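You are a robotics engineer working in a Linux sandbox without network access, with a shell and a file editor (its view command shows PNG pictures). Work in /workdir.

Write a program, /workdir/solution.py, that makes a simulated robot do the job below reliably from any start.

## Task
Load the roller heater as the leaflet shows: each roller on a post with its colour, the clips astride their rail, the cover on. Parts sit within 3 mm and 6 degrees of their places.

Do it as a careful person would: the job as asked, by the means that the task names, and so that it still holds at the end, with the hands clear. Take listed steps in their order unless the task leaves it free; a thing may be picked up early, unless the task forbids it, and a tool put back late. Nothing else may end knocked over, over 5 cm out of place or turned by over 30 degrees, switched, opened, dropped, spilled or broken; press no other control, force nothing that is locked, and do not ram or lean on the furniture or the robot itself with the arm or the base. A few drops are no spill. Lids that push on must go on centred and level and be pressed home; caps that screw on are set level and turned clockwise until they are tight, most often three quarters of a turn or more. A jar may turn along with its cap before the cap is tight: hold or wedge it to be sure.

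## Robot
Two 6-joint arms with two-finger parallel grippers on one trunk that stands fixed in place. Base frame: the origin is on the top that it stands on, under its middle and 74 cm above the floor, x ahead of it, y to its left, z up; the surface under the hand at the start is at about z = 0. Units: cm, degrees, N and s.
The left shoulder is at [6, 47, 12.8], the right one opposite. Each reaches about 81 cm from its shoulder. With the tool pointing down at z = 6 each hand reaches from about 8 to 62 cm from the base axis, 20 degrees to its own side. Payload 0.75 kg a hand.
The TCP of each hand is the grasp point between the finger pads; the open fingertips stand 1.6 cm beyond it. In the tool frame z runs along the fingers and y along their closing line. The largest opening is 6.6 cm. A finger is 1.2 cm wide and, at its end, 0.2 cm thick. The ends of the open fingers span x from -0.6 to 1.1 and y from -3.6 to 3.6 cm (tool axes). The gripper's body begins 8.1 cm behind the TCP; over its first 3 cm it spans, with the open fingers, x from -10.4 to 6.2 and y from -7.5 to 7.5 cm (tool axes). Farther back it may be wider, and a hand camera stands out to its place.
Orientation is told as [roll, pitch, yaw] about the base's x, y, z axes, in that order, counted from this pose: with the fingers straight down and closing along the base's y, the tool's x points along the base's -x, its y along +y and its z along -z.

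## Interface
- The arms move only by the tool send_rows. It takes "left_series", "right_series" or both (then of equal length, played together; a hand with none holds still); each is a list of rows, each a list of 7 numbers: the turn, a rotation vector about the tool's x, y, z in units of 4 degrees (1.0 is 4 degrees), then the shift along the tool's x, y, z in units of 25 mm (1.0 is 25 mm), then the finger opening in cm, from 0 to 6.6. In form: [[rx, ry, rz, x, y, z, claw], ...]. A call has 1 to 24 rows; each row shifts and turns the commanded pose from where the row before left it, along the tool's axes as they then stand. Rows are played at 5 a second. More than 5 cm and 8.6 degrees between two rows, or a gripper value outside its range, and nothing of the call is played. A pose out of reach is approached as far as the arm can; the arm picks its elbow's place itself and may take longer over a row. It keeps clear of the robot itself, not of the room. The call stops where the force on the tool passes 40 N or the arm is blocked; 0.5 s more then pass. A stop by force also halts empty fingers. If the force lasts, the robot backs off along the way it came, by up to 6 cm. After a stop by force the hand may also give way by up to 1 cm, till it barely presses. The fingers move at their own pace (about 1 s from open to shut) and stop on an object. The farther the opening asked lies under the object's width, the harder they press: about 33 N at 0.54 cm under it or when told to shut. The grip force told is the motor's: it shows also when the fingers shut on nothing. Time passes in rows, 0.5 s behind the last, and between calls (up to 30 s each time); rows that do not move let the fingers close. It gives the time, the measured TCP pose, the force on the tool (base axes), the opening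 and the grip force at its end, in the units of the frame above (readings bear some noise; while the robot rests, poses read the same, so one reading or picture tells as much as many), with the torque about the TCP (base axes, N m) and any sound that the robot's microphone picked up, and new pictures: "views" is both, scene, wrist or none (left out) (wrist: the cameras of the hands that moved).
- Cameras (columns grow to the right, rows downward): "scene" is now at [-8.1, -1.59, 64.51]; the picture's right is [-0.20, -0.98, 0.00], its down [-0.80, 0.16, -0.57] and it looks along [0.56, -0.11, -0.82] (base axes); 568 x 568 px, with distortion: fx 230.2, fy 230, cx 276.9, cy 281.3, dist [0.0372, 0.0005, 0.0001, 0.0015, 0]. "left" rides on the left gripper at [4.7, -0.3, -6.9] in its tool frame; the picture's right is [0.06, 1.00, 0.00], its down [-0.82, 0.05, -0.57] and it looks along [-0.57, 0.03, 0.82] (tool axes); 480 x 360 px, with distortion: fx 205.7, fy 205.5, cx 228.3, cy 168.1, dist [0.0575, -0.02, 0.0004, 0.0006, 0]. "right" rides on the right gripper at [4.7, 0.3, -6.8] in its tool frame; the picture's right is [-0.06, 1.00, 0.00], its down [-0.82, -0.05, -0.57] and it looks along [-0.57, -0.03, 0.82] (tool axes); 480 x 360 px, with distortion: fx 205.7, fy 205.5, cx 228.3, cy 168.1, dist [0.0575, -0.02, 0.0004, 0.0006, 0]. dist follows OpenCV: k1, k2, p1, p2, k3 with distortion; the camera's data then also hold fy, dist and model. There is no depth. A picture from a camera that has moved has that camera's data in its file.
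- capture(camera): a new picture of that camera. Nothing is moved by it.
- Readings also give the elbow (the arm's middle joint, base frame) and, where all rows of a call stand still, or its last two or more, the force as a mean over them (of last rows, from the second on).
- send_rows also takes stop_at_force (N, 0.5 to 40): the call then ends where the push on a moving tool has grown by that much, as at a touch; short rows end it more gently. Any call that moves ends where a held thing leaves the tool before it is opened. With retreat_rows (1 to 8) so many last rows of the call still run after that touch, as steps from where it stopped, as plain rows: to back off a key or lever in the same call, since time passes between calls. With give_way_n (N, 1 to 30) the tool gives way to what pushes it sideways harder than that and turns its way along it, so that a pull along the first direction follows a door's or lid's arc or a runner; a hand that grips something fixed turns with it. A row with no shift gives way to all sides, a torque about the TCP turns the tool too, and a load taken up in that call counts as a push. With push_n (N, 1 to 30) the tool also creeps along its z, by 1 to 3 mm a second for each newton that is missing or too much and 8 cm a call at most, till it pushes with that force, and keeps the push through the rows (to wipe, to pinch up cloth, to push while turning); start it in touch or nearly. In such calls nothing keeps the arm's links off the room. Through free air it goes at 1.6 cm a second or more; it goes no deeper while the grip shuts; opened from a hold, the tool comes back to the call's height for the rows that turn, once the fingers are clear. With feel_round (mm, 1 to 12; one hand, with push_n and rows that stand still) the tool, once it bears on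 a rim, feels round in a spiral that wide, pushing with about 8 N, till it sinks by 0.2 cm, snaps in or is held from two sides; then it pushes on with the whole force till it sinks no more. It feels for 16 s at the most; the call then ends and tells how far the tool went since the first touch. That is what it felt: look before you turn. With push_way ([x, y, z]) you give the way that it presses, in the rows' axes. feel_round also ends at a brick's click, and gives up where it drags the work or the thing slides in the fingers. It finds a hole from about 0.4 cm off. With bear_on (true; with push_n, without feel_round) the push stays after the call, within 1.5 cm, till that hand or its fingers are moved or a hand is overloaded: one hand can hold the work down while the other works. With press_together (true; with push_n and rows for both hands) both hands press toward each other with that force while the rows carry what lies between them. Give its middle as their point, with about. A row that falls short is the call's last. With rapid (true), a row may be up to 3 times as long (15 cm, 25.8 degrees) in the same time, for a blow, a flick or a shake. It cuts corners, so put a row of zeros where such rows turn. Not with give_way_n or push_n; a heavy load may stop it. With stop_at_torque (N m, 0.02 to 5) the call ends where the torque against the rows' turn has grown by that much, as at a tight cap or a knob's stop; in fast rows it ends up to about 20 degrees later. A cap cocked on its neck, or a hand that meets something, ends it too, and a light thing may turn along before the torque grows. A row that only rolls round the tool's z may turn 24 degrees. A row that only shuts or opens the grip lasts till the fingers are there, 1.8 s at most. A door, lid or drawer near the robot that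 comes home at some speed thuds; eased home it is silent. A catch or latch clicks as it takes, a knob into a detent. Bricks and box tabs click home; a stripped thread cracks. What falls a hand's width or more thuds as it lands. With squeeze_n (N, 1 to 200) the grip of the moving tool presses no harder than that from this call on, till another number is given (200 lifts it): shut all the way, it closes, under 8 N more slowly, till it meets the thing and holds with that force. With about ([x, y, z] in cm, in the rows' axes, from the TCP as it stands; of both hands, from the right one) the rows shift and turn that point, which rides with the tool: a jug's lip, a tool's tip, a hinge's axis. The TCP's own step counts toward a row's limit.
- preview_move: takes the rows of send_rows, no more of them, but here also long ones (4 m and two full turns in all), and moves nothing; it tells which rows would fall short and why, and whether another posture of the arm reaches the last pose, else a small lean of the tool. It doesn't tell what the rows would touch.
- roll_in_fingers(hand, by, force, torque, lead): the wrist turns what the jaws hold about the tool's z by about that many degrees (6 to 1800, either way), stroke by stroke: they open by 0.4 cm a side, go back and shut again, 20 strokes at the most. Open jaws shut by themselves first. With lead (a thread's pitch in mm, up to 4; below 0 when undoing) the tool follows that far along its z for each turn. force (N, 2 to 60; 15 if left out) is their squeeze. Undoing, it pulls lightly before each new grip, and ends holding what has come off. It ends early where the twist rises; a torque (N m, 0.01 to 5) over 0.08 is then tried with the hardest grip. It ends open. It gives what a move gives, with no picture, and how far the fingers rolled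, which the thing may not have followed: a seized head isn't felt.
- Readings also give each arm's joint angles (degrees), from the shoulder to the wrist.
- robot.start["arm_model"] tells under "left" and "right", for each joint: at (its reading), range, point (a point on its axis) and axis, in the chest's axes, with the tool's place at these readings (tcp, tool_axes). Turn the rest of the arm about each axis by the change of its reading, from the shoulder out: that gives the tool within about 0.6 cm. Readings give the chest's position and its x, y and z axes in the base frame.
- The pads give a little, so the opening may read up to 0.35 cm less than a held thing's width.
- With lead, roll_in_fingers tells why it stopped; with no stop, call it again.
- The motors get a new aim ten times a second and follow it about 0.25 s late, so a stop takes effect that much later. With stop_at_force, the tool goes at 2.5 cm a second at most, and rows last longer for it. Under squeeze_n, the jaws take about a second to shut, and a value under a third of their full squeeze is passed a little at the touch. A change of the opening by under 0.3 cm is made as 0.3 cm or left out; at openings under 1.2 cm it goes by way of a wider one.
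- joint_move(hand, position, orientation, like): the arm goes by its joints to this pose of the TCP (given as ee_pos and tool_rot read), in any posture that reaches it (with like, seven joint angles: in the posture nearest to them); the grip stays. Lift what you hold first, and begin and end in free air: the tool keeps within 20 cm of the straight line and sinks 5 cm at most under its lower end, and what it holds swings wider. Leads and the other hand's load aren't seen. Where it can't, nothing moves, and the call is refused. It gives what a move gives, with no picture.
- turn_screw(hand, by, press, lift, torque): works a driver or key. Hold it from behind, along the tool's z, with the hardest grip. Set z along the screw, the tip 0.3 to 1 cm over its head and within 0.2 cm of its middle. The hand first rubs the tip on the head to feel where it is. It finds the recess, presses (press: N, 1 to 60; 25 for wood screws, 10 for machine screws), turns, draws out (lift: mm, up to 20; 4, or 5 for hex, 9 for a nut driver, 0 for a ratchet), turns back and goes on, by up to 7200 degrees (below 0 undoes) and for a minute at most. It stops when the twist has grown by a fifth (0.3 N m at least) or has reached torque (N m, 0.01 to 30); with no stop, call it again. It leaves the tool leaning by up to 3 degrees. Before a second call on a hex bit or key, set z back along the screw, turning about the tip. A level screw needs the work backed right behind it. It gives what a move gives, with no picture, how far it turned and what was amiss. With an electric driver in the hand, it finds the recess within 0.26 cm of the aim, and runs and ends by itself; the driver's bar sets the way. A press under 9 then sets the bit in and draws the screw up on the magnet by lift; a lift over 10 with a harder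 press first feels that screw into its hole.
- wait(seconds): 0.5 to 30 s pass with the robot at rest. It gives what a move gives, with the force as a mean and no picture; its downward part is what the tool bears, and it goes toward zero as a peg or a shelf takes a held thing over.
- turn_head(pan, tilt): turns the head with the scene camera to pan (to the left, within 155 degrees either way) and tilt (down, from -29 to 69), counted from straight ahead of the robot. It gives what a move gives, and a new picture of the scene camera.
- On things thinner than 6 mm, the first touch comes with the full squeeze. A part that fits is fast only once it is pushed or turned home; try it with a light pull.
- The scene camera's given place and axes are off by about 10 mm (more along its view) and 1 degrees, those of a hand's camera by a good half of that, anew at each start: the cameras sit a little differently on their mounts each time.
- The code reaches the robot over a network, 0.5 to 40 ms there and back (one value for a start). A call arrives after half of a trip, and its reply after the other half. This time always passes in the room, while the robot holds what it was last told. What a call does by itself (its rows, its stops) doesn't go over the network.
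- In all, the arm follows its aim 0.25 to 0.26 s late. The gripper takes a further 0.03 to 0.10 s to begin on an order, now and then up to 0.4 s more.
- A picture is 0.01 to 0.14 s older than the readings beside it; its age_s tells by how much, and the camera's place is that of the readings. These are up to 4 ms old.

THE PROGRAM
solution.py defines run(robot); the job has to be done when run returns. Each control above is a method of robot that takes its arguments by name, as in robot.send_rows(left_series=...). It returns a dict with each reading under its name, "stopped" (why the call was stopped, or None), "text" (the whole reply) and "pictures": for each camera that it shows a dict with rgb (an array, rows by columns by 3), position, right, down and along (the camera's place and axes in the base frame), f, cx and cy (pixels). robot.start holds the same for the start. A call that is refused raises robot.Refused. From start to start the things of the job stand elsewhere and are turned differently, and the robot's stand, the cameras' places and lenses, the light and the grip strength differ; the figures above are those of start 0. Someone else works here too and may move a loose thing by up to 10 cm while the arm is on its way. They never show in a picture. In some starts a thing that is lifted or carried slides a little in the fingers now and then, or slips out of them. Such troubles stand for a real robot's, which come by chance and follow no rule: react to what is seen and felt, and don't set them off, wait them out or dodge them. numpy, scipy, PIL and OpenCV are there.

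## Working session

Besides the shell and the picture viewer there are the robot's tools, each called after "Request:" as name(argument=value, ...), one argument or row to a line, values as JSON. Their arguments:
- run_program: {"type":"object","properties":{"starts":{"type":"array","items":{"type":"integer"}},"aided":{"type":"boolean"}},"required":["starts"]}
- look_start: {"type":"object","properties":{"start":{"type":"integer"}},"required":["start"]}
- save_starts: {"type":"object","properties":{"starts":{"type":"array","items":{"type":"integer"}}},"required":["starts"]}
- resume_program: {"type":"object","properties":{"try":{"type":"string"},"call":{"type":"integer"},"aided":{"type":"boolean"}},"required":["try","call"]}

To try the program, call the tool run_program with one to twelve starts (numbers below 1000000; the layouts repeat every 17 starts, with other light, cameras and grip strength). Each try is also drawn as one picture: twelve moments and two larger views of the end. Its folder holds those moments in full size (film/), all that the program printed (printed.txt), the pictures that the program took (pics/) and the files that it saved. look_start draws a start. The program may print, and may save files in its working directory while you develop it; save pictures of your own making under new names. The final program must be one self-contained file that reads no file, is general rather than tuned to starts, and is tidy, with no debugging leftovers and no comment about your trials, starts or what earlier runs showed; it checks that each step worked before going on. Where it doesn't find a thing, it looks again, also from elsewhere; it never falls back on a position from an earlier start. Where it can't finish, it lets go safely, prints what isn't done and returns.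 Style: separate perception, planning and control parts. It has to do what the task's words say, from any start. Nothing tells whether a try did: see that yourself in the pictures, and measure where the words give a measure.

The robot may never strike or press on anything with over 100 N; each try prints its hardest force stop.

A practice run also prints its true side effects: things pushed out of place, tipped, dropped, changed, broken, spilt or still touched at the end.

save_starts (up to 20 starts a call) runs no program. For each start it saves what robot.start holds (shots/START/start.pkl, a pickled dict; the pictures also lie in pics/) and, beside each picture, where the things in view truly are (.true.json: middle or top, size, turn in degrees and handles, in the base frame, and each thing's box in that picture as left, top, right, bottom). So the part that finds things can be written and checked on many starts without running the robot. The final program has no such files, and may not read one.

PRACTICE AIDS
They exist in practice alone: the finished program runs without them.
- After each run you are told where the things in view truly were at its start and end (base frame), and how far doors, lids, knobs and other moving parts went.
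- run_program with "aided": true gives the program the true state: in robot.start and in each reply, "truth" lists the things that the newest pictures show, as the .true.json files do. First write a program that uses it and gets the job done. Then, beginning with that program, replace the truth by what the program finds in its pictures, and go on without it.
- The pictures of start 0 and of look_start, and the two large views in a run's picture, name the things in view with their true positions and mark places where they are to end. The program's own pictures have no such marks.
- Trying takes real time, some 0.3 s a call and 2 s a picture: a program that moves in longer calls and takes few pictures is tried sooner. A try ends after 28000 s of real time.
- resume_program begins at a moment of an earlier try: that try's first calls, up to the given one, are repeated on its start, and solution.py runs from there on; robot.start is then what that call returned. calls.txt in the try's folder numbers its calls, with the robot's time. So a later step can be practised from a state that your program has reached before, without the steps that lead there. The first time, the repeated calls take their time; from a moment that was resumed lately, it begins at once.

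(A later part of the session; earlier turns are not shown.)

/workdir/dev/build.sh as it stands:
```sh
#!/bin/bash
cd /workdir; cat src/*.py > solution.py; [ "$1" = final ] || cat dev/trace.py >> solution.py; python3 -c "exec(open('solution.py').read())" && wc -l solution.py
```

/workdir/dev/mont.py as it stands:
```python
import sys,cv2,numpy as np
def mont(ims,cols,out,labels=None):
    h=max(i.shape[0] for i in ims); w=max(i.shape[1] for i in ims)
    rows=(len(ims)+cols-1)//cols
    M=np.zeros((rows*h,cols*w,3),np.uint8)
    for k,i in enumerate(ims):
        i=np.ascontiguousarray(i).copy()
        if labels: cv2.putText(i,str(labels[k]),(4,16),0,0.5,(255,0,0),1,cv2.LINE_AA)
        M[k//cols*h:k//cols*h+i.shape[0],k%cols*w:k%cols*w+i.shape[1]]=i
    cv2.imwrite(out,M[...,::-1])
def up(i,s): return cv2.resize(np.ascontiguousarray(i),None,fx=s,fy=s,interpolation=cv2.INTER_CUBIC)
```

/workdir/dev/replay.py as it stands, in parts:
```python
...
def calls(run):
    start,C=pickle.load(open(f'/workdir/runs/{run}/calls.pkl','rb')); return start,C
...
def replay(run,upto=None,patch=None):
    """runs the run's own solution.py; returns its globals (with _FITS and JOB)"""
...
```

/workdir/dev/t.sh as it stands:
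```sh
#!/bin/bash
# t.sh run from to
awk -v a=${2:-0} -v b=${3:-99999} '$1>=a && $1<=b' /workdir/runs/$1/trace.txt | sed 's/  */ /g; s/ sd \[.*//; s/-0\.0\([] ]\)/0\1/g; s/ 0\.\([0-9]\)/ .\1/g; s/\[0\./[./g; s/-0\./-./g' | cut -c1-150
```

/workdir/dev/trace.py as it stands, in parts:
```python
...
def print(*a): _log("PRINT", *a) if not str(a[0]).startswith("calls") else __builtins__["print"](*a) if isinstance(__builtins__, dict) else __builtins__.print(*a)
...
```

```bash
cd /workdir && cat dev/e9.py; tail -3 runs/016_start35/calls.txt; tail -5 runs/016_start35/trace.txt | cut -c1-150; cat tmp/f5.py; dev/t.sh 015_start30 150 175
```

```text
def _experiment(self):
    for hand, arm in self.arms.items():
        arm.model.fit_mount(self.robot.start["pictures"][hand], arm.width)
    self.calibrate(); self.survey()
    R, L = self.take_turn('right'), self.arms['left']
    R.opening = 3.0
    R.travel(tool_pose((28, -22, 18)))
    L.opening = FULLY_OPEN
    L.travel(tool_pose((28, 10, 24), -90, 45)); self.look(L)
    R.travel(tool_pose((28, -22, 18), 90)); self.look(L)
    self.out = set(HANDS)
    for kind, hand, tilt in ((LARGE,'left',(0,12)), (MEDIUM,'left',(0,0)), (SMALL,'left',(10,0)), (CLIP,'right',(0,0)), (CLIP,'right',(0,25)), (CLIP,'right',(25,0)), (CLIP,'right',(10,10))):
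        try:
            moves = []
            for part in [p for p in self.table.loose if p.kind is kind]:
                c = pick_costs(self.models, self.table, part); c[1 - HANDS.index(hand)] = np.inf
                moves.append(best_move(part, c, np.zeros_like(c), None, np.eye(4)))
            move = min(moves, key=lambda m: m.cost)
            arm = self.take_turn(hand)
            self.pick(arm, move)
            if any(tilt): arm.travel(arm.goal @ pose(turn(0, tilt[0]) @ turn(1, tilt[1])))
            self.table.hold = None
            arm.set_fingers(arm.width + 1.0)
            arm.opening = FULLY_OPEN
            arm.play([arm.command] * 5)
            self.look(arm)
        except Setback:
            self.recover()
    for hand, aims in (('right', ((22,-28),(28,-42),(30,-22))), ('left', ((28,22),(40,30),(34,38)))):
        for x, y in aims:
            tools, q = vantages(self.models[hand], np.array([x, y, 1.5]), (15,), (0, 15))
            order = np.argsort(q[:, 5])
            for k in order[[0, len(order) // 2, -1]]:
                self.look_from(hand, tools[k])
    self.table.loaded = frozenset(range(15))
    self.advance_marker()
    self.park('left')
Job.run = _experiment
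Job.advance = lambda s: None
Job.advance_marker = lambda s: s.advance()
217 351.4 s send_rows
218 352.1 s send_rows
219 356.3 s send_rows
 215       go l [32.13 38.32 15.03] miss [-0.5 0.1 -0.1] [-0.12 -0.05 -0.03] b0.0 st  F [-8 1 -4] w 6.56
 217       go l [34.84 39.92 15.02] miss [-0.3 0.3 -0.2] [-0.06 -0.07 -0.02] b0.0 st  F [-9 2 -3] w 6.56
 218   PARK
 219       go l [23.95 44.99 26.16] miss [-0.5 0.1 0.5] [0.05 0.01 -0.16] b0.0 st  F [2 -2 -7] w 6.56
 219 END t 356.3 cpu 10
import sys; sys.path.insert(0,'dev')
from load import *
D=pickle.load(open('tmp/v016.pkl','rb')); H=D['heater']
def V(k):
    rgb,blind,cam,f,c=D['views'][k]; v=View.__new__(View); v.rgb=rgb.astype(np.float32); v.blind=blind.astype(np.float32); v.camera=cam; v.focal=f; v.centre=c; v.doubt=CAMERA_DOUBT; v.maps={}; return v
others=[(heater_shape(),H)]
cases=[(CLIP,(25.8,-39.9,1.8),98,(177,185,187,189)),(CLIP,(23.2,-45,2.5),43,(177,185,187,189)),(CLIP,(18.5,-46.5,2.8),20,(183,185,189,141)),(CLIP,(20.2,-31.3,2.5),0,(177,179,181,183)),
 (LARGE,(18.2,35.3,2.9),81,(70,200,204)),(SMALL,(17.9,6.9,1.1),90,(105,204,218)),(MEDIUM,(23.6,17.9,3.7),0,(70,200,204,218)),(COVER,(38.4,-37.5,10),0,(183,187,196,189))]
if __name__=='__main__':
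  ims=[]
  for kind,c,tilt,ks in cases:
    t0=time.time(); views=[V(k).without(kind.stuff,others) for k in ks]; near=np.array([c[0]+1,c[1]-.5,1.8 if kind is not COVER else 10])
    m=triangulate(views,kind.stuff,near); 
    if len(sys.argv)>1: triangulate0=triangulate; triangulate=lambda *a: np.array(c)+[.2,.1,0]
    T=find_fallen(views,kind,near,others)
    if len(sys.argv)>1: triangulate=triangulate0
    print(kind.name,c,tilt,'tri',m,T is not None and (apply(T,kind.shape.middle),round(tilt_of(T)),round(fit_jointly(views,kind,T,others)[0],2)),'%.1fs'%(time.time()-t0),flush=True)
    for v in (views+views)[:4]:
        ims.append(zoom(Fit(v,kind.shape,T,spread(.3,.05),[3],others),230) if T is not None else np.zeros((230,230,3),np.uint8))
  mont(ims,8,'tmp/a.png',list(range(len(ims))))
 150 find large purple roller 74/86 s0.94 at [33.14 28.80 .43] yaw 0 tilt .4 d [0 -.4 0][-.06 .03 .19]
 151 go l [33.03 28.73 14.55] miss [-.5 -.1 .1] [.11 .07 .19] b0.0 st F [-8 5 -5] w 5.26
 152 go l [33.16 28.79 11.01] miss [-.2 -.1 -.1] [-.02 .01 .03] b-.1 st F [0 -1 6] w 5.26
 153 go l [33.15 28.87 9.48] miss [0 -.1 .1] [-.01 -.07 -.03] b-.3 st F [-0 -2 5] w 5.26
 154 go l [33.11 28.89 8.72] miss [0 -.1 .1] [.03 -.09 .04] b-.3 st F [1 -1 5] w 5.26
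 155 go l [33.11 28.96 8.03] miss [0 .2 -.1] [.03 -.16 -.01] b-.2 st F [1 0 7] w 5.26
 156 find large purple roller 70/91 s0.95 at [33.13 28.83 .57] yaw 0 tilt .3 d [-.2 -.3 0][-.01 .03 .14]
 157 go l [33.02 28.84 6.43] miss [-.2 .1 -.3] [.11 -.01 .01] b0.0 st F [2 -1 7] w 5.26
 158 go l [33.19 28.86 5.68] miss [-.2 .0 -.4] [-.06 -.03 .06] b0.1 st F [1 -1 6] w 5.26
 159 go l [33.21 28.89 5.12] miss [.1 .1 .0] [-.08 -.07 -.14] b0 st F [1 -1 6] w 5.26
 160 go l [33.23 28.88 4.63] miss [.1 .1 0] [-.10 -.06 .04] b0.1 st F [2 -1 6] w 5.26
 161 fingers .0 -> 3.57
 162 STOPPED stopped in row 11 (left hand): the held thing left the tool; the commanded pose is now the measured one
 162 SETBACK the left arm stopped short: stopped in row 11 (left hand): the held thing left the tool; the commanded pose is now the measured one
 162 PRINT the left arm stopped short: stopped in row 11 (left hand): the held thing left the tool; the commanded pose is now the measured one
 162 RECOVER
 163 fingers .7 -> .6
 164 go l [33.06 28.63 22.74] miss [.8 1.1 .4] [-.10 .14 -.54] b0.0 st F [1 -1 -7] w .6
 164 SURVEY
 165 go l [26.18 23.51 26.27] miss [.7 .8 -.2] [-.12 .01 -.27] b0.0 st F [-5 7 -7] w 6.57
 166 standing large purple roller 107/109 s0.93 at [46.75 32.94 .27] yaw .0 tilt .0 d
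 166 standing large purple roller 62/109 s0.69 at [43.41 -15.45 .51] yaw .0 tilt .2 d
 166 PLAN ('right', 'large purple roller', '[43.4 -15.5 .5]', 'grasp', 1, 'slot', 2, '[-.2 3.5 5.0]', 'cost .9')
 166 PARK
 167 go l [24.12 45.02 26.38] miss [.6 1.1 -.2] [-.12 -.02 -.38] b0.0 st F [8 -2 6] w 6.57
 167 PICK
 168 go r [43.44 -16.67 13.97] miss [.4 -.7 .1] [-.03 -.18 .59] b0.0 st F [-13 -10 -5] w 5.35
 169 find large purple roller NONE
 169 SETBACK a large purple roller is not where it was
 169 PRINT a large purple roller is not where it was
 169 RECOVER
 170 go r [43.45 -16.59 14.01] miss [.2 -.6 -.5] [-.04 -.27 .49] b0.0 st F [7 6 0] w 5.35
 170 SURVEY
 170 PARK
 171 go r [24.29 -44.80 25.94] miss [.6 -.9 -.5] [-.29 -.20 .06] b0.0 st F [9 2 5] w 5.35
 172 go l [25.93 23.77 26.34] miss [.7 .8 -.3] [.14 -.25 -.34] b0.0 st F [-6 8 -6] w 6.57
 173 standing large purple roller 106/109 s0.94 at [46.76 32.96 .22] yaw 0 tilt .1 d
 173 standing large purple roller 61/109 s0.68 at [43.43 -15.40 .51] yaw .0 tilt .2 d
 173 PLAN ('right', 'large purple roller', '[43.4 -15.4 .5]', 'grasp', 1, 'slot', 2, '[-.2 3.5 5.0]', 'cost .9')
 173 PARK
 174 go l [24.32 44.92 26.05] miss [.5 1.0 .0] [-.32 .08 -.05] b0.0 st F [8 -2 6] w 6.57
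 174 PICK
 175 go r [43.40 -16.94 14.15] miss [.5 -.8 -.1] [.03 .14 .41] b0.0 st F [-12 -10 -5] w 5.35
```

```bash
cd /workdir && python dev/mkresume.py 016_start35 219 "st['loaded']=frozenset(); print([(k,p[:2,3].round(1)) for k,p,d in st['loose']])"
```

```text
1987 solution.py
[(0, array([37.1, 35. ])), (0, array([35.1, 16. ])), (1, array([31. , 32.2])), (1, array([41.5, 20.3])), (2, array([38.2, 26.3])), (2, array([40. , 14.7])), (0, array([24.5, 24.2])), (4, array([ 38.5, -37.5]))]
resume at call 218 loaded []
```

```bash
cd /workdir && wc -l src/*.py dev/trace.py; cat dev/build.sh; tail -12 src/60_table.py
```

```text
  164 src/10_geometry.py
   99 src/20_shape.py
  199 src/30_things.py
  185 src/40_view.py
   52 src/45_search.py
  176 src/50_find.py
   71 src/55_calib.py
  131 src/60_table.py
  232 src/70_plan.py
  167 src/80_arm.py
  412 src/90_job.py
   99 dev/trace.py
 1987 total
#!/bin/bash
cd /workdir; cat src/*.py > solution.py; [ "$1" = final ] || cat dev/trace.py >> solution.py; python3 -c "exec(open('solution.py').read())" && wc -l solution.py
                prisms += prisms_of([(0, 0, POST_RADIUS[kind.stuff], POST_TOP - DECK_TOP)], self.seat(slot))
        for part in self.loose:
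            if part not in without:
                prisms += bulk_of(part.kind, part.place)
        return prisms

    def is_bare(self, points):
        cells = ((points[..., :2] - CELLS[0, 0, :2]) / 0.5).round().astype(int)
        column, line = np.moveaxis(np.clip(cells, 0, np.array(CELLS.shape[1::-1]) - 1), -1, 0)
        return self.bare[line, column]
```

Request:
resume_program(
  try="016_start35",
  call=218,
  aided=true,
)

```text
start 35: the program ran to its end; ended at 1239 s after 595 calls; force stops 0; side effects: none; picture: runs/017_start35/film.png
truly, at the start (base frame, cm): roller heater middle [21.5, -6.7, 4.8], turned 179.0 degrees; large roller middle [36.7, 34.7, 3.7], turned 126.0 degrees; large roller middle [34.8, 16.0, 3.7], turned -90.0 degrees; large roller middle [24.4, 24.4, 3.7], turned -171.0 degrees; large roller middle [21.3, 31.5, 3.7], turned -90.0 degrees; medium roller middle [41.2, 20.2, 3.7], turned -139.0 degrees; medium roller middle [30.8, 32.0, 3.7], turned -90.0 degrees; medium roller middle [23.7, 17.9, 3.7], turned 125.0 degrees; small roller middle [39.6, 14.7, 3.7], turned -39.0 degrees; small roller middle [37.8, 26.1, 3.7], turned 30.0 degrees; small roller middle [22.7, 9.3, 3.1], turned 76.0 degrees; roller clip middle [20.2, -31.0, 2.5], turned -142.0 degrees; roller clip middle [25.6, -35.8, 2.5], turned -45.0 degrees; roller clip middle [21.8, -40.5, 2.5], turned -90.0 degrees; roller clip middle [21.8, -46.5, 2.5], turned -90.0 degrees; clear roller cover middle [38.4, -37.5, 5.7], turned -90.0 degrees
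truly, at the end (base frame, cm): roller heater middle [21.5, -6.7, 4.8], turned 179.0 degrees; large roller middle [21.7, -10.2, 8.1], turned 88.0 degrees; large roller middle [31.7, -10.3, 8.1], turned -129.0 degrees; large roller middle [26.6, -10.3, 8.1], turned 148.0 degrees; large roller middle [16.6, -10.1, 8.1], turned 67.0 degrees; medium roller middle [32.1, -3.1, 8.1], turned -89.0 degrees; medium roller middle [24.6, -2.9, 8.1], turned -81.0 degrees; medium roller middle [28.4, -3.0, 8.1], turned 95.0 degrees; small roller middle [17.9, -2.9, 8.1], turned 1.0 degrees; small roller middle [21.0, -2.9, 8.1], turned 59.0 degrees; small roller middle [18.0, -6.5, 6.1], turned 43.0 degrees; roller clip middle [20.2, -31.3, 2.5], turned -139.0 degrees; roller clip middle [25.8, -39.9, 1.8], turned 90.0 degrees; roller clip middle [23.2, -45.0, 2.5], turned -116.0 degrees; roller clip middle [18.5, -46.5, 2.8], turned -95.0 degrees; clear roller cover middle [38.4, -37.5, 5.7], turned -90.0 degrees
calls 595 | 430 SETBACK the small green roller has shifted in the hand | 443 SETBACK the small green roller has shifted in the hand | 467 SETBACK the small green roller is not on its seat | 476 SETBACK no hand can bring the next part to its place | 508 SETBACK no hand can bring the next part to its place | 540 SETBACK no hand can bring the next part to its place | 562 SETBACK no hand can bring the next part to its place | 594 SETBACK no hand can bring the next part to its place
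```

```bash
cd /workdir; ls runs | tail -3; dev/t.sh 017_start35 0 600 | grep -v " go " | grep -n "PLAN\|SETBACK\|fallen\|SITS\|SURVEY\|EXAMINE\|Traceback\|END" | cut -d: -f2- | head -90
```

```text
015_start30
016_start35
017_start35
 0 PLAN ('left', 'large purple roller', '[24.5 24.2 3.3]', 'grasp', 3, 'pitch 24', 'slot', 1, '[-5.2 3.5 5.0]', 'tilt 0', 'cost 1.4')
 14 PLAN ('left', 'large purple roller', 'held', 'grasp', 0, 'pitch 24', 'slot', 1, '[-5.2 3.5 5.0]', 'tilt 0', 'cost 1.0')
 37 SITS 1 [.1 1.3 .0][-.03 .02 -.05]
 37 PLAN ('left', 'large purple roller', '[35.1 16.0 3.5]', 'grasp', 3, 'pitch 24', 'slot', 0, '[-10.2 3.5 5.0]', 'tilt 0', 'cost 4.6')
 51 PLAN ('left', 'large purple roller', 'held', 'grasp', 0, 'pitch 24', 'slot', 0, '[-10.2 3.5 5.0]', 'tilt 0', 'cost 4.1')
 74 SITS 0 [.2 .8 .0][-.10 .02 -.02]
 74 PLAN ('left', 'large purple roller', '[37.1 35.0 3.5]', 'grasp', 3, 'pitch 24', 'slot', 2, '[-.2 3.5 5.0]', 'tilt 0', 'cost 1.9')
 88 PLAN ('left', 'large purple roller', 'held', 'grasp', 0, 'pitch 24', 'slot', 2, '[-.2 3.5 5.0]', 'tilt 0', 'cost 1.2')
 111 SITS 2 [0 1.2 .0][-.08 .02 -.01]
 111 SURVEY
 124 EXAMINE
 133 fallen large purple roller 4 near [19.0 35.6 1.8] ('[18.24 35.62 2.68]', 'z', '[-.43 .89 .13]', 'x', '[-.06 .12 -.99]')
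 133 EXAMINE
 141 fallen small green roller 4 near [18.2 7.4 1.8] ('[18.34 7.07 1.15]', 'z', '[.90 .43 .01]', 'x', '[.01 -.01 -1.00]')
 141 PLAN ('left', 'large purple roller', '[18.2 35.6 2.7]', 'grasp', 13, 'pitch 85', 'slot', None, '[42.6 54.0 1.9]', 'tilt 90', 'cost 11.8')
 156 PLAN ('left', 'large purple roller', 'held', 'grasp', 0, 'pitch 85', 'slot', None, '[42.6 54.0 1.9]', 'tilt 90', 'cost 10.8')
 168 PLAN ('left', 'large purple roller', '[40.4 51.9 1.6]', 'grasp', 26, 'pitch 45', 'slot', None, '[28.0 6.0 .0]', 'tilt 0', 'cost 12.0')
 182 PLAN ('left', 'large purple roller', 'held', 'grasp', 0, 'pitch 45', 'slot', None, '[28.0 6.0 .0]', 'tilt 0', 'cost 9.0')
 194 PLAN ('right', 'large purple roller', '[28.0 5.8 3.3]', 'grasp', 2, 'pitch 16', 'slot', 3, '[4.8 3.5 5.0]', 'tilt 0', 'cost .9')
 208 PLAN ('right', 'large purple roller', 'held', 'grasp', 0, 'pitch 16', 'slot', 3, '[4.8 3.5 5.0]', 'tilt 0', 'cost .6')
 228 SITS 3 [.2 1.2 .0][-.15 .05 .01]
 228 PLAN ('left', 'medium pink roller', '[23.8 18.1 3.9]', 'grasp', 1, 'pitch 8', 'slot', 5, '[-6.8 -3.8 5.0]', 'tilt 0', 'cost .7')
 242 PLAN ('left', 'medium pink roller', 'held', 'grasp', 0, 'pitch 8', 'slot', 5, '[-6.8 -3.8 5.0]', 'tilt 0', 'cost .7')
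 262 SITS 5 [.2 .3 .0][-.09 .04 .16]
 262 PLAN ('left', 'medium pink roller', '[31.0 32.2 3.8]', 'grasp', 1, 'pitch 8', 'slot', 6, '[-3.0 -3.8 5.0]', 'tilt 0', 'cost 1.3')
 276 PLAN ('left', 'medium pink roller', 'held', 'grasp', 0, 'pitch 8', 'slot', 6, '[-3.0 -3.8 5.0]', 'tilt 0', 'cost 1.2')
 295 SITS 6 [-.3 .4 0][-.11 -.02 .18]
 295 PLAN ('left', 'medium pink roller', '[41.4 20.4 3.9]', 'grasp', 2, 'pitch 16', 'slot', 4, '[-10.6 -3.8 5.0]', 'tilt 0', 'cost 1.9')
 309 PLAN ('left', 'medium pink roller', 'held', 'grasp', 0, 'pitch 16', 'slot', 4, '[-10.6 -3.8 5.0]', 'tilt 0', 'cost 1.6')
 328 SITS 4 [.0 .8 0][-.13 -.06 .10]
 328 PLAN ('left', 'small green roller', '[37.9 26.2 3.9]', 'grasp', 0, 'pitch 0', 'slot', 7, '[.5 -3.8 5.0]', 'tilt 0', 'cost 1.2')
 342 PLAN ('left', 'small green roller', 'held', 'grasp', 0, 'pitch 0', 'slot', 7, '[.5 -3.8 5.0]', 'tilt 0', 'cost 1.2')
 360 SITS 7 [-.3 -.5 0][-.00 -.06 -.00]
 360 PLAN ('left', 'small green roller', '[39.7 14.7 3.9]', 'grasp', 0, 'pitch 0', 'slot', 8, '[3.6 -3.8 5.0]', 'tilt 0', 'cost .8')
 373 PLAN ('left', 'small green roller', 'held', 'grasp', 0, 'pitch 0', 'slot', 8, '[3.6 -3.8 5.0]', 'tilt 0', 'cost .8')
 390 SITS 8 [-.1 -.6 0][.02 -.01 .05]
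 390 PLAN ('left', 'small green roller', '[18.3 7.1 1.1]', 'grasp', 26, 'pitch 45', 'slot', None, '[22.0 6.0 .0]', 'tilt 0', 'cost 12.1')
 402 PLAN ('left', 'small green roller', 'held', 'grasp', 0, 'pitch 45', 'slot', None, '[22.0 6.0 .0]', 'tilt 0', 'cost 8.7')
 414 PLAN ('left', 'small green roller', '[22.2 5.7 3.3]', 'grasp', 0, 'pitch 0', 'slot', 9, '[6.7 -3.8 5.0]', 'tilt 0', 'cost .6')
 428 PLAN ('left', 'small green roller', 'held', 'grasp', 0, 'pitch 0', 'slot', 9, '[6.7 -3.8 5.0]', 'tilt 0', 'cost .6')
 430 SETBACK the small green roller has shifted in the hand
 431 PLAN ('left', 'small green roller', 'held', 'grasp', 0, 'pitch 22', 'slot', 9, '[6.7 -3.8 5.0]', 'tilt 0', 'cost 1.4')
 443 SETBACK the small green roller has shifted in the hand
 445 PLAN ('left', 'small green roller', 'held', 'grasp', 0, 'pitch 25', 'slot', 9, '[6.7 -3.8 5.0]', 'tilt 0', 'cost 1.8')
 467 SITS 9 False
 467 SETBACK the small green roller is not on its seat
 467 SURVEY
 467 EXAMINE
 476 fallen small green roller 4 near [15.0 -2.7 8.3] ('[18.52 -6.64 6.08]', 'z', '[.68 -.73 -.00]', 'x', '[-.01 -.01 -1.00]')
 476 PLAN None
 476 SETBACK no hand can bring the next part to its place
 476 SURVEY
 490 EXAMINE
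 499 fallen clip 4 near [23.0 -45.8 1.8] ('[23.30 -44.84 2.27]', 'z', '[-.30 -.62 .72]', 'x', '[.32 .65 .69]')
 499 EXAMINE
 508 fallen small green roller 4 near [19.0 -8.6 8.3] ('[18.49 -6.66 6.19]', 'z', '[.70 -.72 -.04]', 'x', '[-.05 .00 -1.00]')
 508 PLAN None
 508 SETBACK no hand can bring the next part to its place
 508 SURVEY
 522 EXAMINE
 531 fallen clip 4 near [23.0 -45.8 1.8] ('[23.31 -44.83 2.25]', 'z', '[-.30 -.63 .72]', 'x', '[-.32 -.64 -.69]')
 531 EXAMINE
 540 fallen small green roller 4 near [18.8 -8.2 8.3] ('[18.49 -6.70 6.20]', 'z', '[.69 -.72 -.03]', 'x', '[-.02 .02 -1.00]')
 540 PLAN None
 540 SETBACK no hand can bring the next part to its place
 540 SURVEY
 554 EXAMINE
 562 fallen small green roller 4 near [18.8 -8.2 8.3] ('[18.46 -6.57 6.14]', 'z', '[.70 -.72 -.05]', 'x', '[-.06 .01 -1.00]')
 562 PLAN None
 562 SETBACK no hand can bring the next part to its place
 562 SURVEY
 576 EXAMINE
 585 fallen clip 4 near [23.0 -45.6 1.8] ('[23.32 -44.85 2.29]', 'z', '[-.30 -.62 .73]', 'x', '[-.32 -.65 -.69]')
 585 EXAMINE
 594 fallen small green roller 4 near [19.0 -8.6 8.3] ('[18.51 -6.67 6.15]', 'z', '[.69 -.72 -.02]', 'x', '[.02 .05 -1.00]')
 594 PLAN None
 594 SETBACK no hand can bring the next part to its place
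 595 END t 1239.0 cpu 113
```

View /workdir/runs/017_start35/film.png

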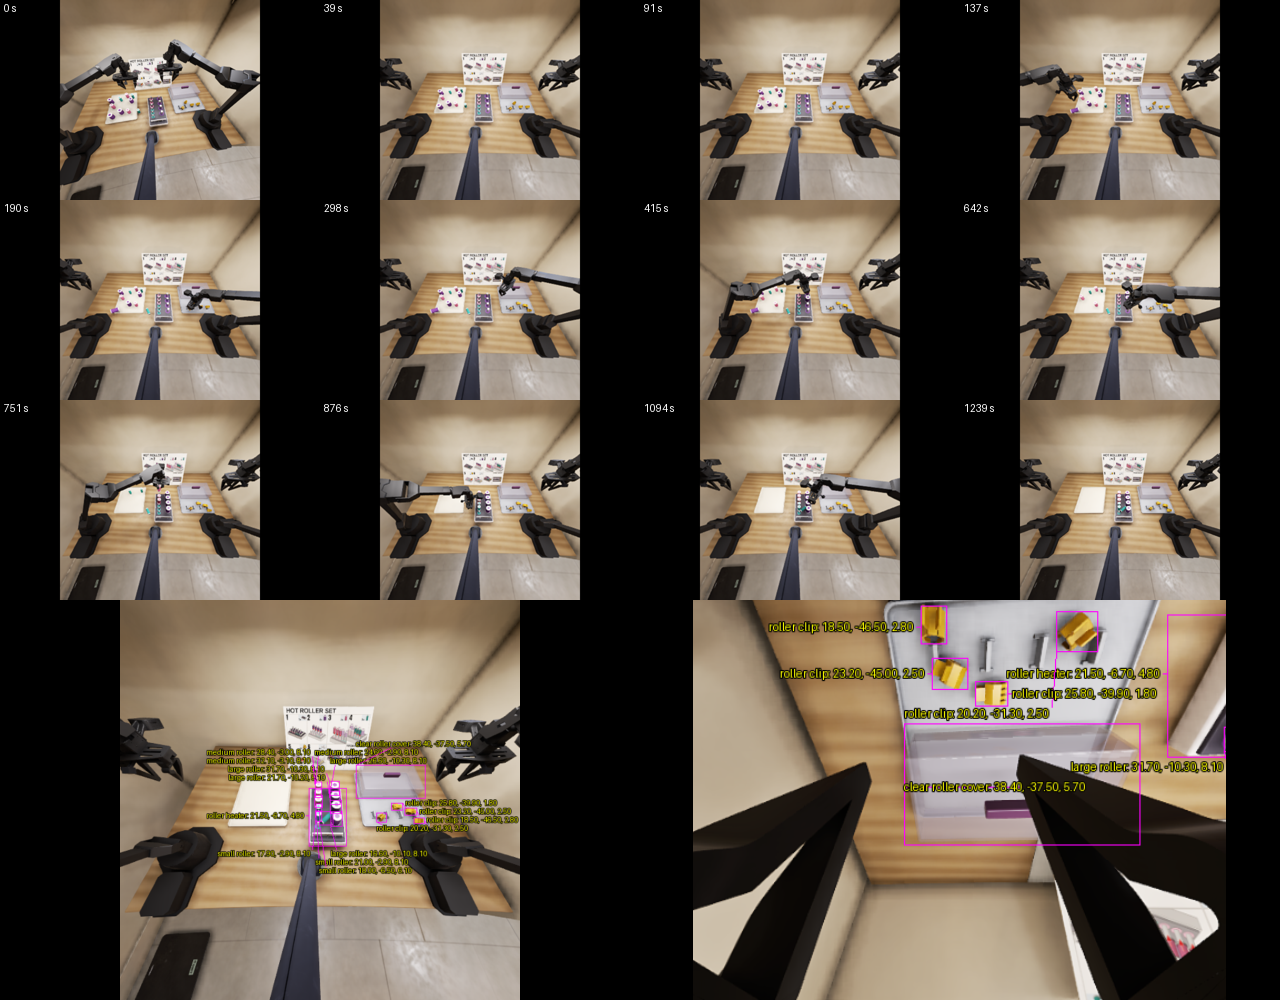

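```bash
cd /workdir && dev/t.sh 017_start35 402 467; cat dev/show.py dev/raw.py
```

```text
 402 go l [15.27 5.98 14.74] miss [-.5 .2 -.3] [-.14 -.27 .21] b-.2 st F [2 -2 -7] w 2.12
 402 PLAN ('left', 'small green roller', 'held', 'grasp', 0, 'pitch 45', 'slot', None, '[22.0 6.0 .0]', 'tilt 0', 'cost 8.7')
 402 PUT_DOWN
 403 go l [21.94 6.29 13.21] miss [-.5 .2 -.4] [.06 -.29 .29] b0.0 st F [7 -10 0] w 2.12
 404 held small green roller 44/52 s0.84 at [21.99 5.57 13.36] yaw -89.7 tilt 2.1 d [.8 -2.0 .0][.74 .03 .15]
 405 go l [22.05 6.23 6.54] miss [-.3 .2 .2] [-.05 -.23 .08] b0.0 st F [-0 -0 5] w 2.12
 406 go l [22.19 6.21 3.52] miss [-.4 .4 .2] [-.19 -.21 .03] b0.2 st F [1 -0 4] w 2.12
 407 go l [22.08 6.06 2.02] miss [.0 .3 -.4] [-.08 -.06 .17] b0.3 st F [2 1 6] w 2.12
 408 go l [22.05 6.00 1.35] miss [.0 .2 -.4] [-.05 -.00 -.03] b0.2 st F [2 -1 5] w 2.12
 409 go l [21.97 5.92 .48] miss [-.2 .3 .1] [.03 .08 .17] b0.3 st F [-1 0 4] w 2.12
 410 go l [22.07 5.89 -.05] miss [.2 0 -.2] [-.07 .11 -.17] b0.1 st F [-1 -1 5] w 2.12
 411 go l [22.13 5.66 -.04] miss [.9 .2 -.1] [-.13 .34 -.56] b0.1 st [0 .1 .1 -.1 .0] F [-1 2 11] w 2.12
 411 pressed to 3 N, left .56 miss [-.13 .34] load 6
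 412 go l [22.20 6.94 4.95] miss [.0 0 .0] [-.05 -.02 .00] b0.1 st F [-2 1 -1] w 2.12
 413 fingers 3.92 -> 3.92
 414 go l [22.16 5.95 14.24] miss [-.2 -.1 -.2] [-.03 -.03 .26] b0.1 st F [1 -2 -7] w 3.92
 414 PLAN ('left', 'small green roller', '[22.2 5.7 3.3]', 'grasp', 0, 'pitch 0', 'slot', 9, '[6.7 -3.8 5.0]', 'tilt 0', 'cost .6')
 414 PICK
 415 go l [21.99 5.70 14.23] miss [-.1 -.1 .0] [.18 .03 .32] b0.0 st F [-5 13 -3] w 3.92
 416 find small green roller 45/81 s0.56 at [22.25 5.74 -.01] yaw -89.9 tilt .6 d [.1 -.6 .0][-.00 .09 .02]
 417 go l [22.06 5.81 14.26] miss [-.3 0 -.3] [.19 -.03 .32] b0.0 st F [-1 2 -2] w 3.92
 418 go l [22.17 5.95 10.40] miss [.0 .0 -.2] [.07 -.17 .27] b0 st F [0 -1 5] w 3.92
 419 go l [22.19 5.79 8.65] miss [-.1 .0 .2] [.05 -.02 .28] b0.2 st F [0 -2 6] w 3.92
 420 go l [22.23 5.74 7.88] miss [-.3 0 .1] [.02 .03 .08] b0.1 st F [-1 3 2] w 3.92
 421 go l [22.24 5.79 7.33] miss [-.2 -.1 0] [.01 -.02 -.09] b-.2 st F [-1 -1 5] w 3.92
 422 find small green roller 63/101 s0.68 at [22.21 5.79 .08] yaw -89.9 tilt .9 d [.1 -.9 .0][-.02 -.04 .09]
 423 go l [22.21 5.99 5.90] miss [-.1 -.1 .1] [-.01 -.15 -.05] b-.2 st F [-0 -1 4] w 3.92
 424 go l [22.26 5.87 5.11] miss [.0 -.1 -.2] [-.06 -.02 .09] b0 st F [2 -2 5] w 3.92
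 425 go l [22.17 5.90 4.37] miss [.2 0 -.2] [.03 -.05 .04] b-.1 st F [0 -0 5] w 3.92
 426 go l [22.04 5.92 3.88] miss [-.4 .1 .3] [.17 -.07 .29] b0.1 st F [-4 12 -1] w 3.92
 427 fingers .0 -> 2.16
 428 go l [22.21 5.88 13.14] miss [-.1 -.1 -.2] [-.01 -.03 .37] b0 st F [1 -2 -6] w 2.16
 428 PLAN ('left', 'small green roller', 'held', 'grasp', 0, 'pitch 0', 'slot', 9, '[6.7 -3.8 5.0]', 'tilt 0', 'cost .6')
 428 SEAT
 429 go l [14.86 -2.69 13.14] miss [.0 -.1 .0] [.16 -.03 .36] b0.0 st F [-3 19 -7] w 2.16
 430 held small green roller 30/61 s0.72 at [14.95 -2.73 14.26] yaw -10.5 tilt 22.0 d [-.8 -22.0 -.2][.14 .03 1.13]
 430 SETBACK the small green roller has shifted in the hand
 430 PRINT the small green roller has shifted in the hand
 430 RECOVER
 431 fingers .0 -> 2.16
 431 PLAN ('left', 'small green roller', 'held', 'grasp', 0, 'pitch 22', 'slot', 9, '[6.7 -3.8 5.0]', 'tilt 0', 'cost 1.4')
 431 SEAT
 433 go l [14.85 -2.66 13.01] miss [-.4 -.1 -.6] [.17 -.06 .49] b0.0 st F [2 -16 2] w 2.16
 434 held small green roller 33/72 s0.81 at [14.88 -2.59 13.29] yaw 139.8 tilt .8 d [-.4 0 .0][.02 -.05 .28]
 434 fit heater 153/192 s0.00 at [21.69 -6.73 .03] yaw 179.4 tilt .1 d [.1 .1 .1][-.02 .14 .03]
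 435 go l [14.75 -2.79 12.27] miss [.0 -.1 -.1] [.27 -.07 -.12] b0 st F [-0 -2 4] w 2.16
 436 go l [14.94 -2.72 11.25] miss [-.4 -.2 -.1] [.09 -.14 .32] b0.1 st F [-1 -0 4] w 2.16
 437 go l [15.21 -3.05 11.04] miss [.7 .7 .0] [-.19 .19 -.32] b0.0 st F [-1 -6 15] w 2.16
 438 held small green roller 32/52 s0.69 at [15.01 -2.88 10.32] yaw 139.4 tilt .6 d [-.1 -1.6 .0][.28 -.01 -.71]
 438 fit heater 162/213 s0.00 at [21.65 -6.72 .03] yaw 179.4 tilt .1 d [0 .1 0][.04 -.02 .03]
 439 go l [15.10 -3.03 10.33] miss [.4 .5 0] [-.11 .19 -.46] b0 st F [1 -7 14] w 2.16
 439 lowered .46053479916285944 miss [-.11 .19 -.46]
 440 go l [15.16 -3.15 10.32] miss [.9 .8 .5] [-.17 .30 -.69] b0.0 st F [-0 -4 16] w 2.16
 440 pressed to 7 N, left 1.60 miss [-.17 .30] load 11
 441 go l [13.85 -1.90 14.95] miss [.1 -.1 -.1] [-.01 -.00 -.00] b-.1 st F [0 -3 1] w 2.16
 442 go l [15.20 -3.07 12.48] miss [-.2 .2 .1] [-.04 -.08 .12] b-.2 st F [1 -2 -7] w 2.16
 443 held small green roller 25/45 s0.60 at [15.14 -2.94 11.31] yaw 138.7 tilt .5 d [-.3 -1.3 -.2][.18 -.05 -1.23]
 443 SETBACK the small green roller has shifted in the hand
 443 PRINT the small green roller has shifted in the hand
 443 RECOVER
 444 fingers .0 -> 2.16
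 445 go l [15.09 -2.92 13.43] miss [-.1 .1 -.1] [-.01 -.09 .08] b-.2 st F [1 -2 -6] w 2.16
 445 PLAN ('left', 'small green roller', 'held', 'grasp', 0, 'pitch 25', 'slot', 9, '[6.7 -3.8 5.0]', 'tilt 0', 'cost 1.8')
 445 SEAT
 447 go l [14.97 -2.72 13.08] miss [-.3 .2 .1] [.02 -.12 .42] b0.0 st F [-9 22 -8] w 2.16
 448 held small green roller 30/45 s0.69 at [14.95 -2.72 12.95] yaw -.6 tilt .3 d [-.1 .0 0][-.01 .01 -.13]
 448 fit heater 244/280 s0.00 at [21.65 -6.64 .05] yaw 179.4 tilt .1 d [-.1 .1 0][.01 -.08 .05]
 449 go l [14.98 -2.66 11.16] miss [-.9 -.1 -.3] [.00 -.11 .85] b0.0 st F [10 -26 5] w 2.16
 450 go l [14.93 -2.71 10.56] miss [-.4 -.1 -.2] [.05 -.07 .17] b-.3 st F [9 -24 4] w 2.16
 451 held small green roller 28/48 s0.70 at [14.90 -2.69 10.31] yaw -.3 tilt .2 d [-.4 .3 0][-.03 .01 -.26]
 451 fit heater 252/298 s0.00 at [21.65 -6.62 .07] yaw 179.4 tilt .1 d [-.1 .1 0][-.00 -.02 .07]
 452 go l [15.05 -2.79 9.64] miss [.2 0 .0] [-.06 .03 .28] b0.2 st F [2 -5 4] w 2.16
 453 go l [14.99 -2.80 9.02] miss [.0 0 -.2] [-.01 .05 -.08] b0.0 st F [4 -12 4] w 2.16
 454 go l [14.96 -2.75 8.78] miss [-.1 .1 .1] [.03 -.00 -.01] b-.2 st [0 0 .2 .0 -.1] F [8 -20 3] w 2.16
 454 pressed to 7 N, left .01 miss [.03 -.00] load -1
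 455 go l [14.97 -2.82 8.65] miss [.5 .2 .0] [.02 .06 -.56] b-.4 st [.1 -.1 .2 0 -.1] F [10 -23 5] w 2.16
 456 go l [15.01 -2.97 8.54] miss [1.1 -.1 -.3] [-.02 .22 -.60] b0.4 st [.1 .4 .4 0 -.3] F [8 -15 22] w 2.16
 457 go l [15.04 -2.94 8.51] miss [.9 .0 -.3] [-.05 .19 -.32] b0.4 st [-.1 1.1 .2 .4 .1] F [-3 13 10] w 2.16
 458 go l [15.06 -2.92 8.50] miss [.6 .0 -.1] [-.07 .17 -.42] b0.4 st [-.1 1.6 -.1 .7 .5] F [-3 14 14] w 2.16
 459 go l [15.16 -2.90 8.44] miss [.5 .3 -.2] [-.17 .15 -.29] b0.4 st [-.2 1.6 .5 1.0 .1] F [4 -1 20] w 2.16
 460 go l [15.22 -2.94 8.37] miss [.5 .4 -.2] [-.23 .19 -.28] b0.4 st [-.2 1.6 .8 1.0 -.1] F [6 -9 25] w 2.14
 461 go l [15.20 -2.93 8.03] miss [.5 .3 -.3] [-.21 .18 -.01] b0.4 st [-.2 1.6 1.3 1.0 -.3] F [9 -13 27] w 2.16
 462 go l [15.12 -2.92 7.96] miss [.5 .0 -.2] [-.13 .17 -.28] b0.4 st [-.2 1.7 1.1 1.1 -.1] F [10 -16 29] w 2.16
 462 pressed to 26 N, left 2.54 miss [-.13 .17] load 25
 462 pressed to 26 N, left 3.69 miss [-.13 .17] load 25
 463 go l [16.75 -3.04 14.24] miss [.1 .1 -.1] [.04 .05 -.03] b0 st F [3 -6 2] w 2.12
 464 fingers 2.8200000000000003 -> 2.84
 465 go l [15.80 -2.96 16.71] miss [-.4 .1 -.4] [-.01 .02 .53] b0.4 st F [-8 21 -7] w 2.84
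 466 go l [15.77 -2.99 17.22] miss [.0 0 -.1] [.02 .04 .02] b0.5 st F [-5 13 -2] w 2.84
 466 CHECK_SEATED
 467 fit heater 307/334 s0.00 at [21.67 -6.65 .06] yaw 179.4 tilt .1 d [.0 .1 .0][-.02 .02 .06]
 467 fit small green roller NONE
 467 fit heater 332/347 s0.00 at [21.67 -6.64 .06] yaw 179.4 tilt .1 d [0 .1 .0][-.02 .02 .06]
 467 SITS 9 False
 467 SETBACK the small green roller is not on its seat
 467 PRINT the small green roller is not on its seat
 467 RECOVER
 467 SURVEY
 467 EXAMINE
 467 PARK
"""show.py run call [call...]: draw the fits made on these calls' pictures"""
import sys; sys.path.insert(0,'/workdir/dev')
import load, replay
from load import mont,np
run=sys.argv[1]; ks=list(map(int,sys.argv[2:])); G=replay.replay(run,max(ks)); load.Fit=G['Fit']; ims=[];lab=[]
for k in ks:
    fs=[f for c,w,f in G['_FITS'] if c==k]
    if fs: 
        b=fs[0].view.blind.copy(); ims.append(load.drawfit(fs,2 if len(ks)<5 else 1.33))
    elif k in G['_VIEWS']: ims.append(load.drawfit(G['_VIEWS'][k][0],2 if len(ks)<5 else 1.33))
    else: continue
    lab.append(k)
mont(ims,2 if len(ks)<5 else 3,'/workdir/tmp/a.png',lab)
"""raw.py run scale call...: the raw pictures of these calls, turned upright; optional crop via env CROP=x0,y0,x1,y1"""
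import sys,os; sys.path.insert(0,'/workdir/dev')
import replay, numpy as np, cv2
from mont import mont
run=sys.argv[1]; s=float(sys.argv[2]); ks=list(map(int,sys.argv[3:])); st,C=replay.calls(run); ims=[]
for k in ks:
    for c,p in replay.withpics(run,k,C[k-1][2])['pictures'].items():
        im=p['rgb'] if c=='scene' else p['rgb'][::-1,::-1]
        if os.environ.get('CROP'): a=list(map(int,os.environ['CROP'].split(','))); im=im[a[1]:a[3],a[0]:a[2]]
        ims.append(cv2.resize((255*(im/255)**.8).astype(np.uint8),None,fx=s,fy=s,interpolation=cv2.INTER_CUBIC))
mont(ims,max(1,min(len(ims),1950//ims[0].shape[1])),'/workdir/tmp/a.png',ks)
```

```bash
cd /workdir && ls runs/017_start35/pics | head -3; ls runs/017_start35/pics | wc -l; python dev/raw.py 017_start35 1.33 385 404 416 422 430 434 438 443 451
```

```text
256_left.json
256_left.png
258_left.json
268
```

View /workdir/tmp/a.png

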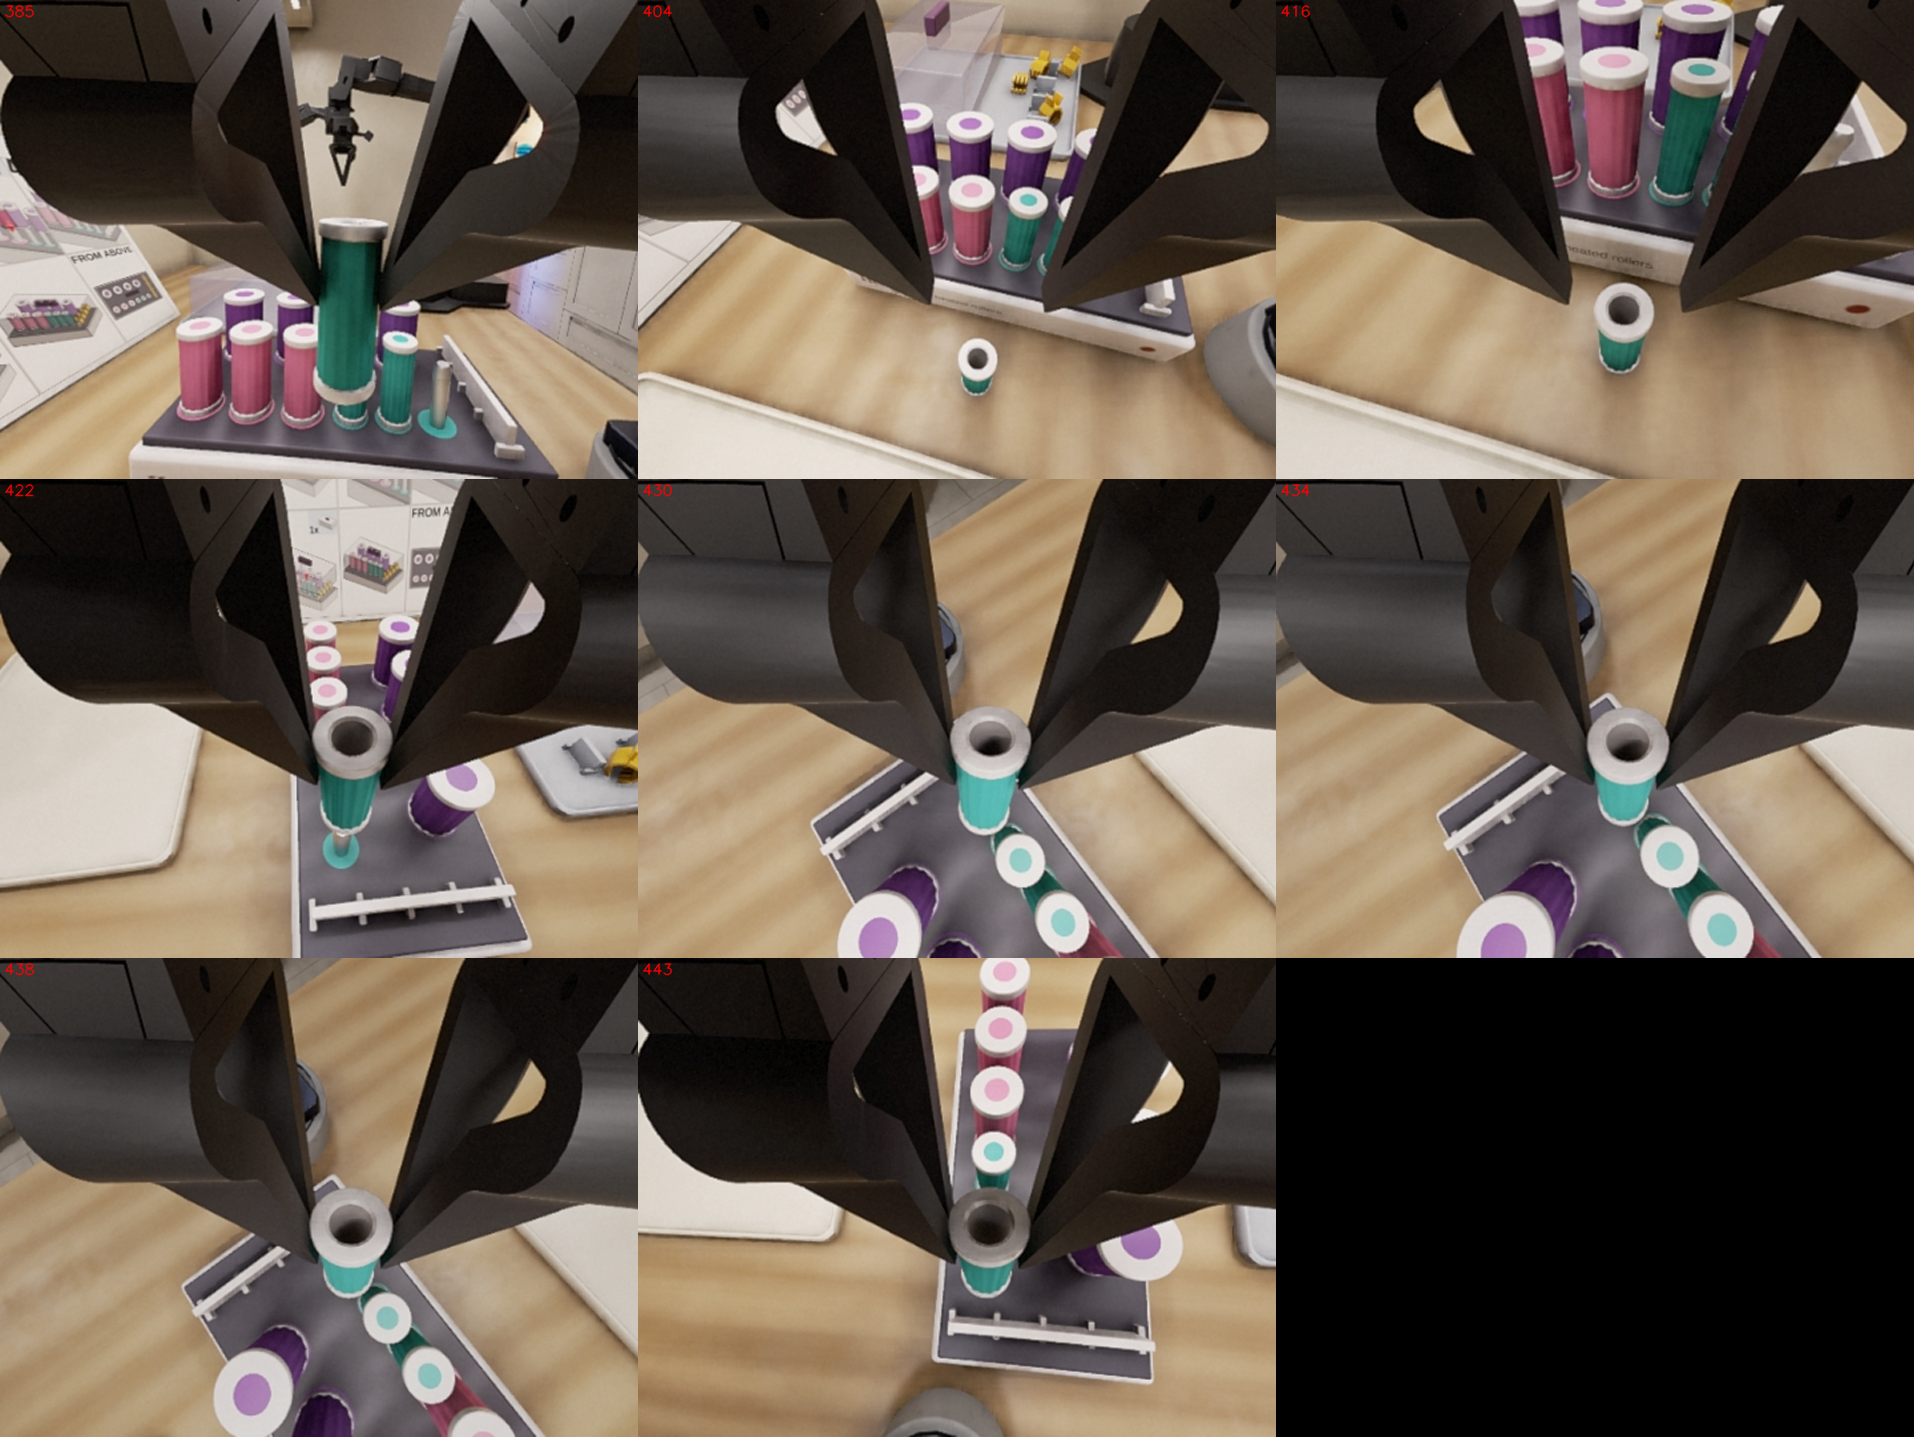

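```bash
cd /workdir && ls runs/017_start35/pics | grep png | tr '\n' ' ' | cut -c1-300; echo; ls runs/017_start35/pics | tail -6; tail -4 runs/017_start35/calls.txt; python - <<'EOF'
import sys; sys.path.insert(0,'dev')
import replay
st,C=replay.calls('017_start35'); ks=[k+1 for k,(n,kw,r) in enumerate(C) if not isinstance(r,str) and r['pictures']]
print(len(C),len(ks),ks[:12],ks[-4:], list(st['pictures']))
EOF
ls runs/017_start35 runs/015_start30/pics | head -20; ls runs/015_start30/pics | tail -3;  tail -2 runs/015_start30/calls.txt
```

```text
256_left.png 258_left.png 264_left.png 273_left.png 276_left.png 294_left.png 297_left.png 303_left.png 311_left.png 314_left.png 333_left.png 335_left.png 342_left.png 350_left.png 352_left.png 354_left.png 357_left.png 372_left.png 374_left.png 376_left.png 378_left.png 382_right.png 384_right.png

869_right.json
869_right.png
871_right.json
871_right.png
873_right.json
873_right.png
810 1227.8 s send_rows
811 1231.1 s send_rows
812 1231.8 s send_rows
813 1239.0 s send_rows
595 133 [2, 8, 16, 19, 37, 39, 45, 53, 56, 74, 76, 82] [588, 590, 592, 594] ['left']
runs/015_start30/pics:
000_left.json
000_left.png
000_right.json
000_right.png
000_scene.json
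000_scene.png
004_scene.json
004_scene.png
007_left.json
007_left.png
010_left.json
010_left.png
012_left.json
012_left.png
015_left.json
015_left.png
017_left.json
017_left.png
020_left.json
210_left.png
214_right.json
214_right.png
182 266.0 s send_rows
183 269.9 s send_rows
```

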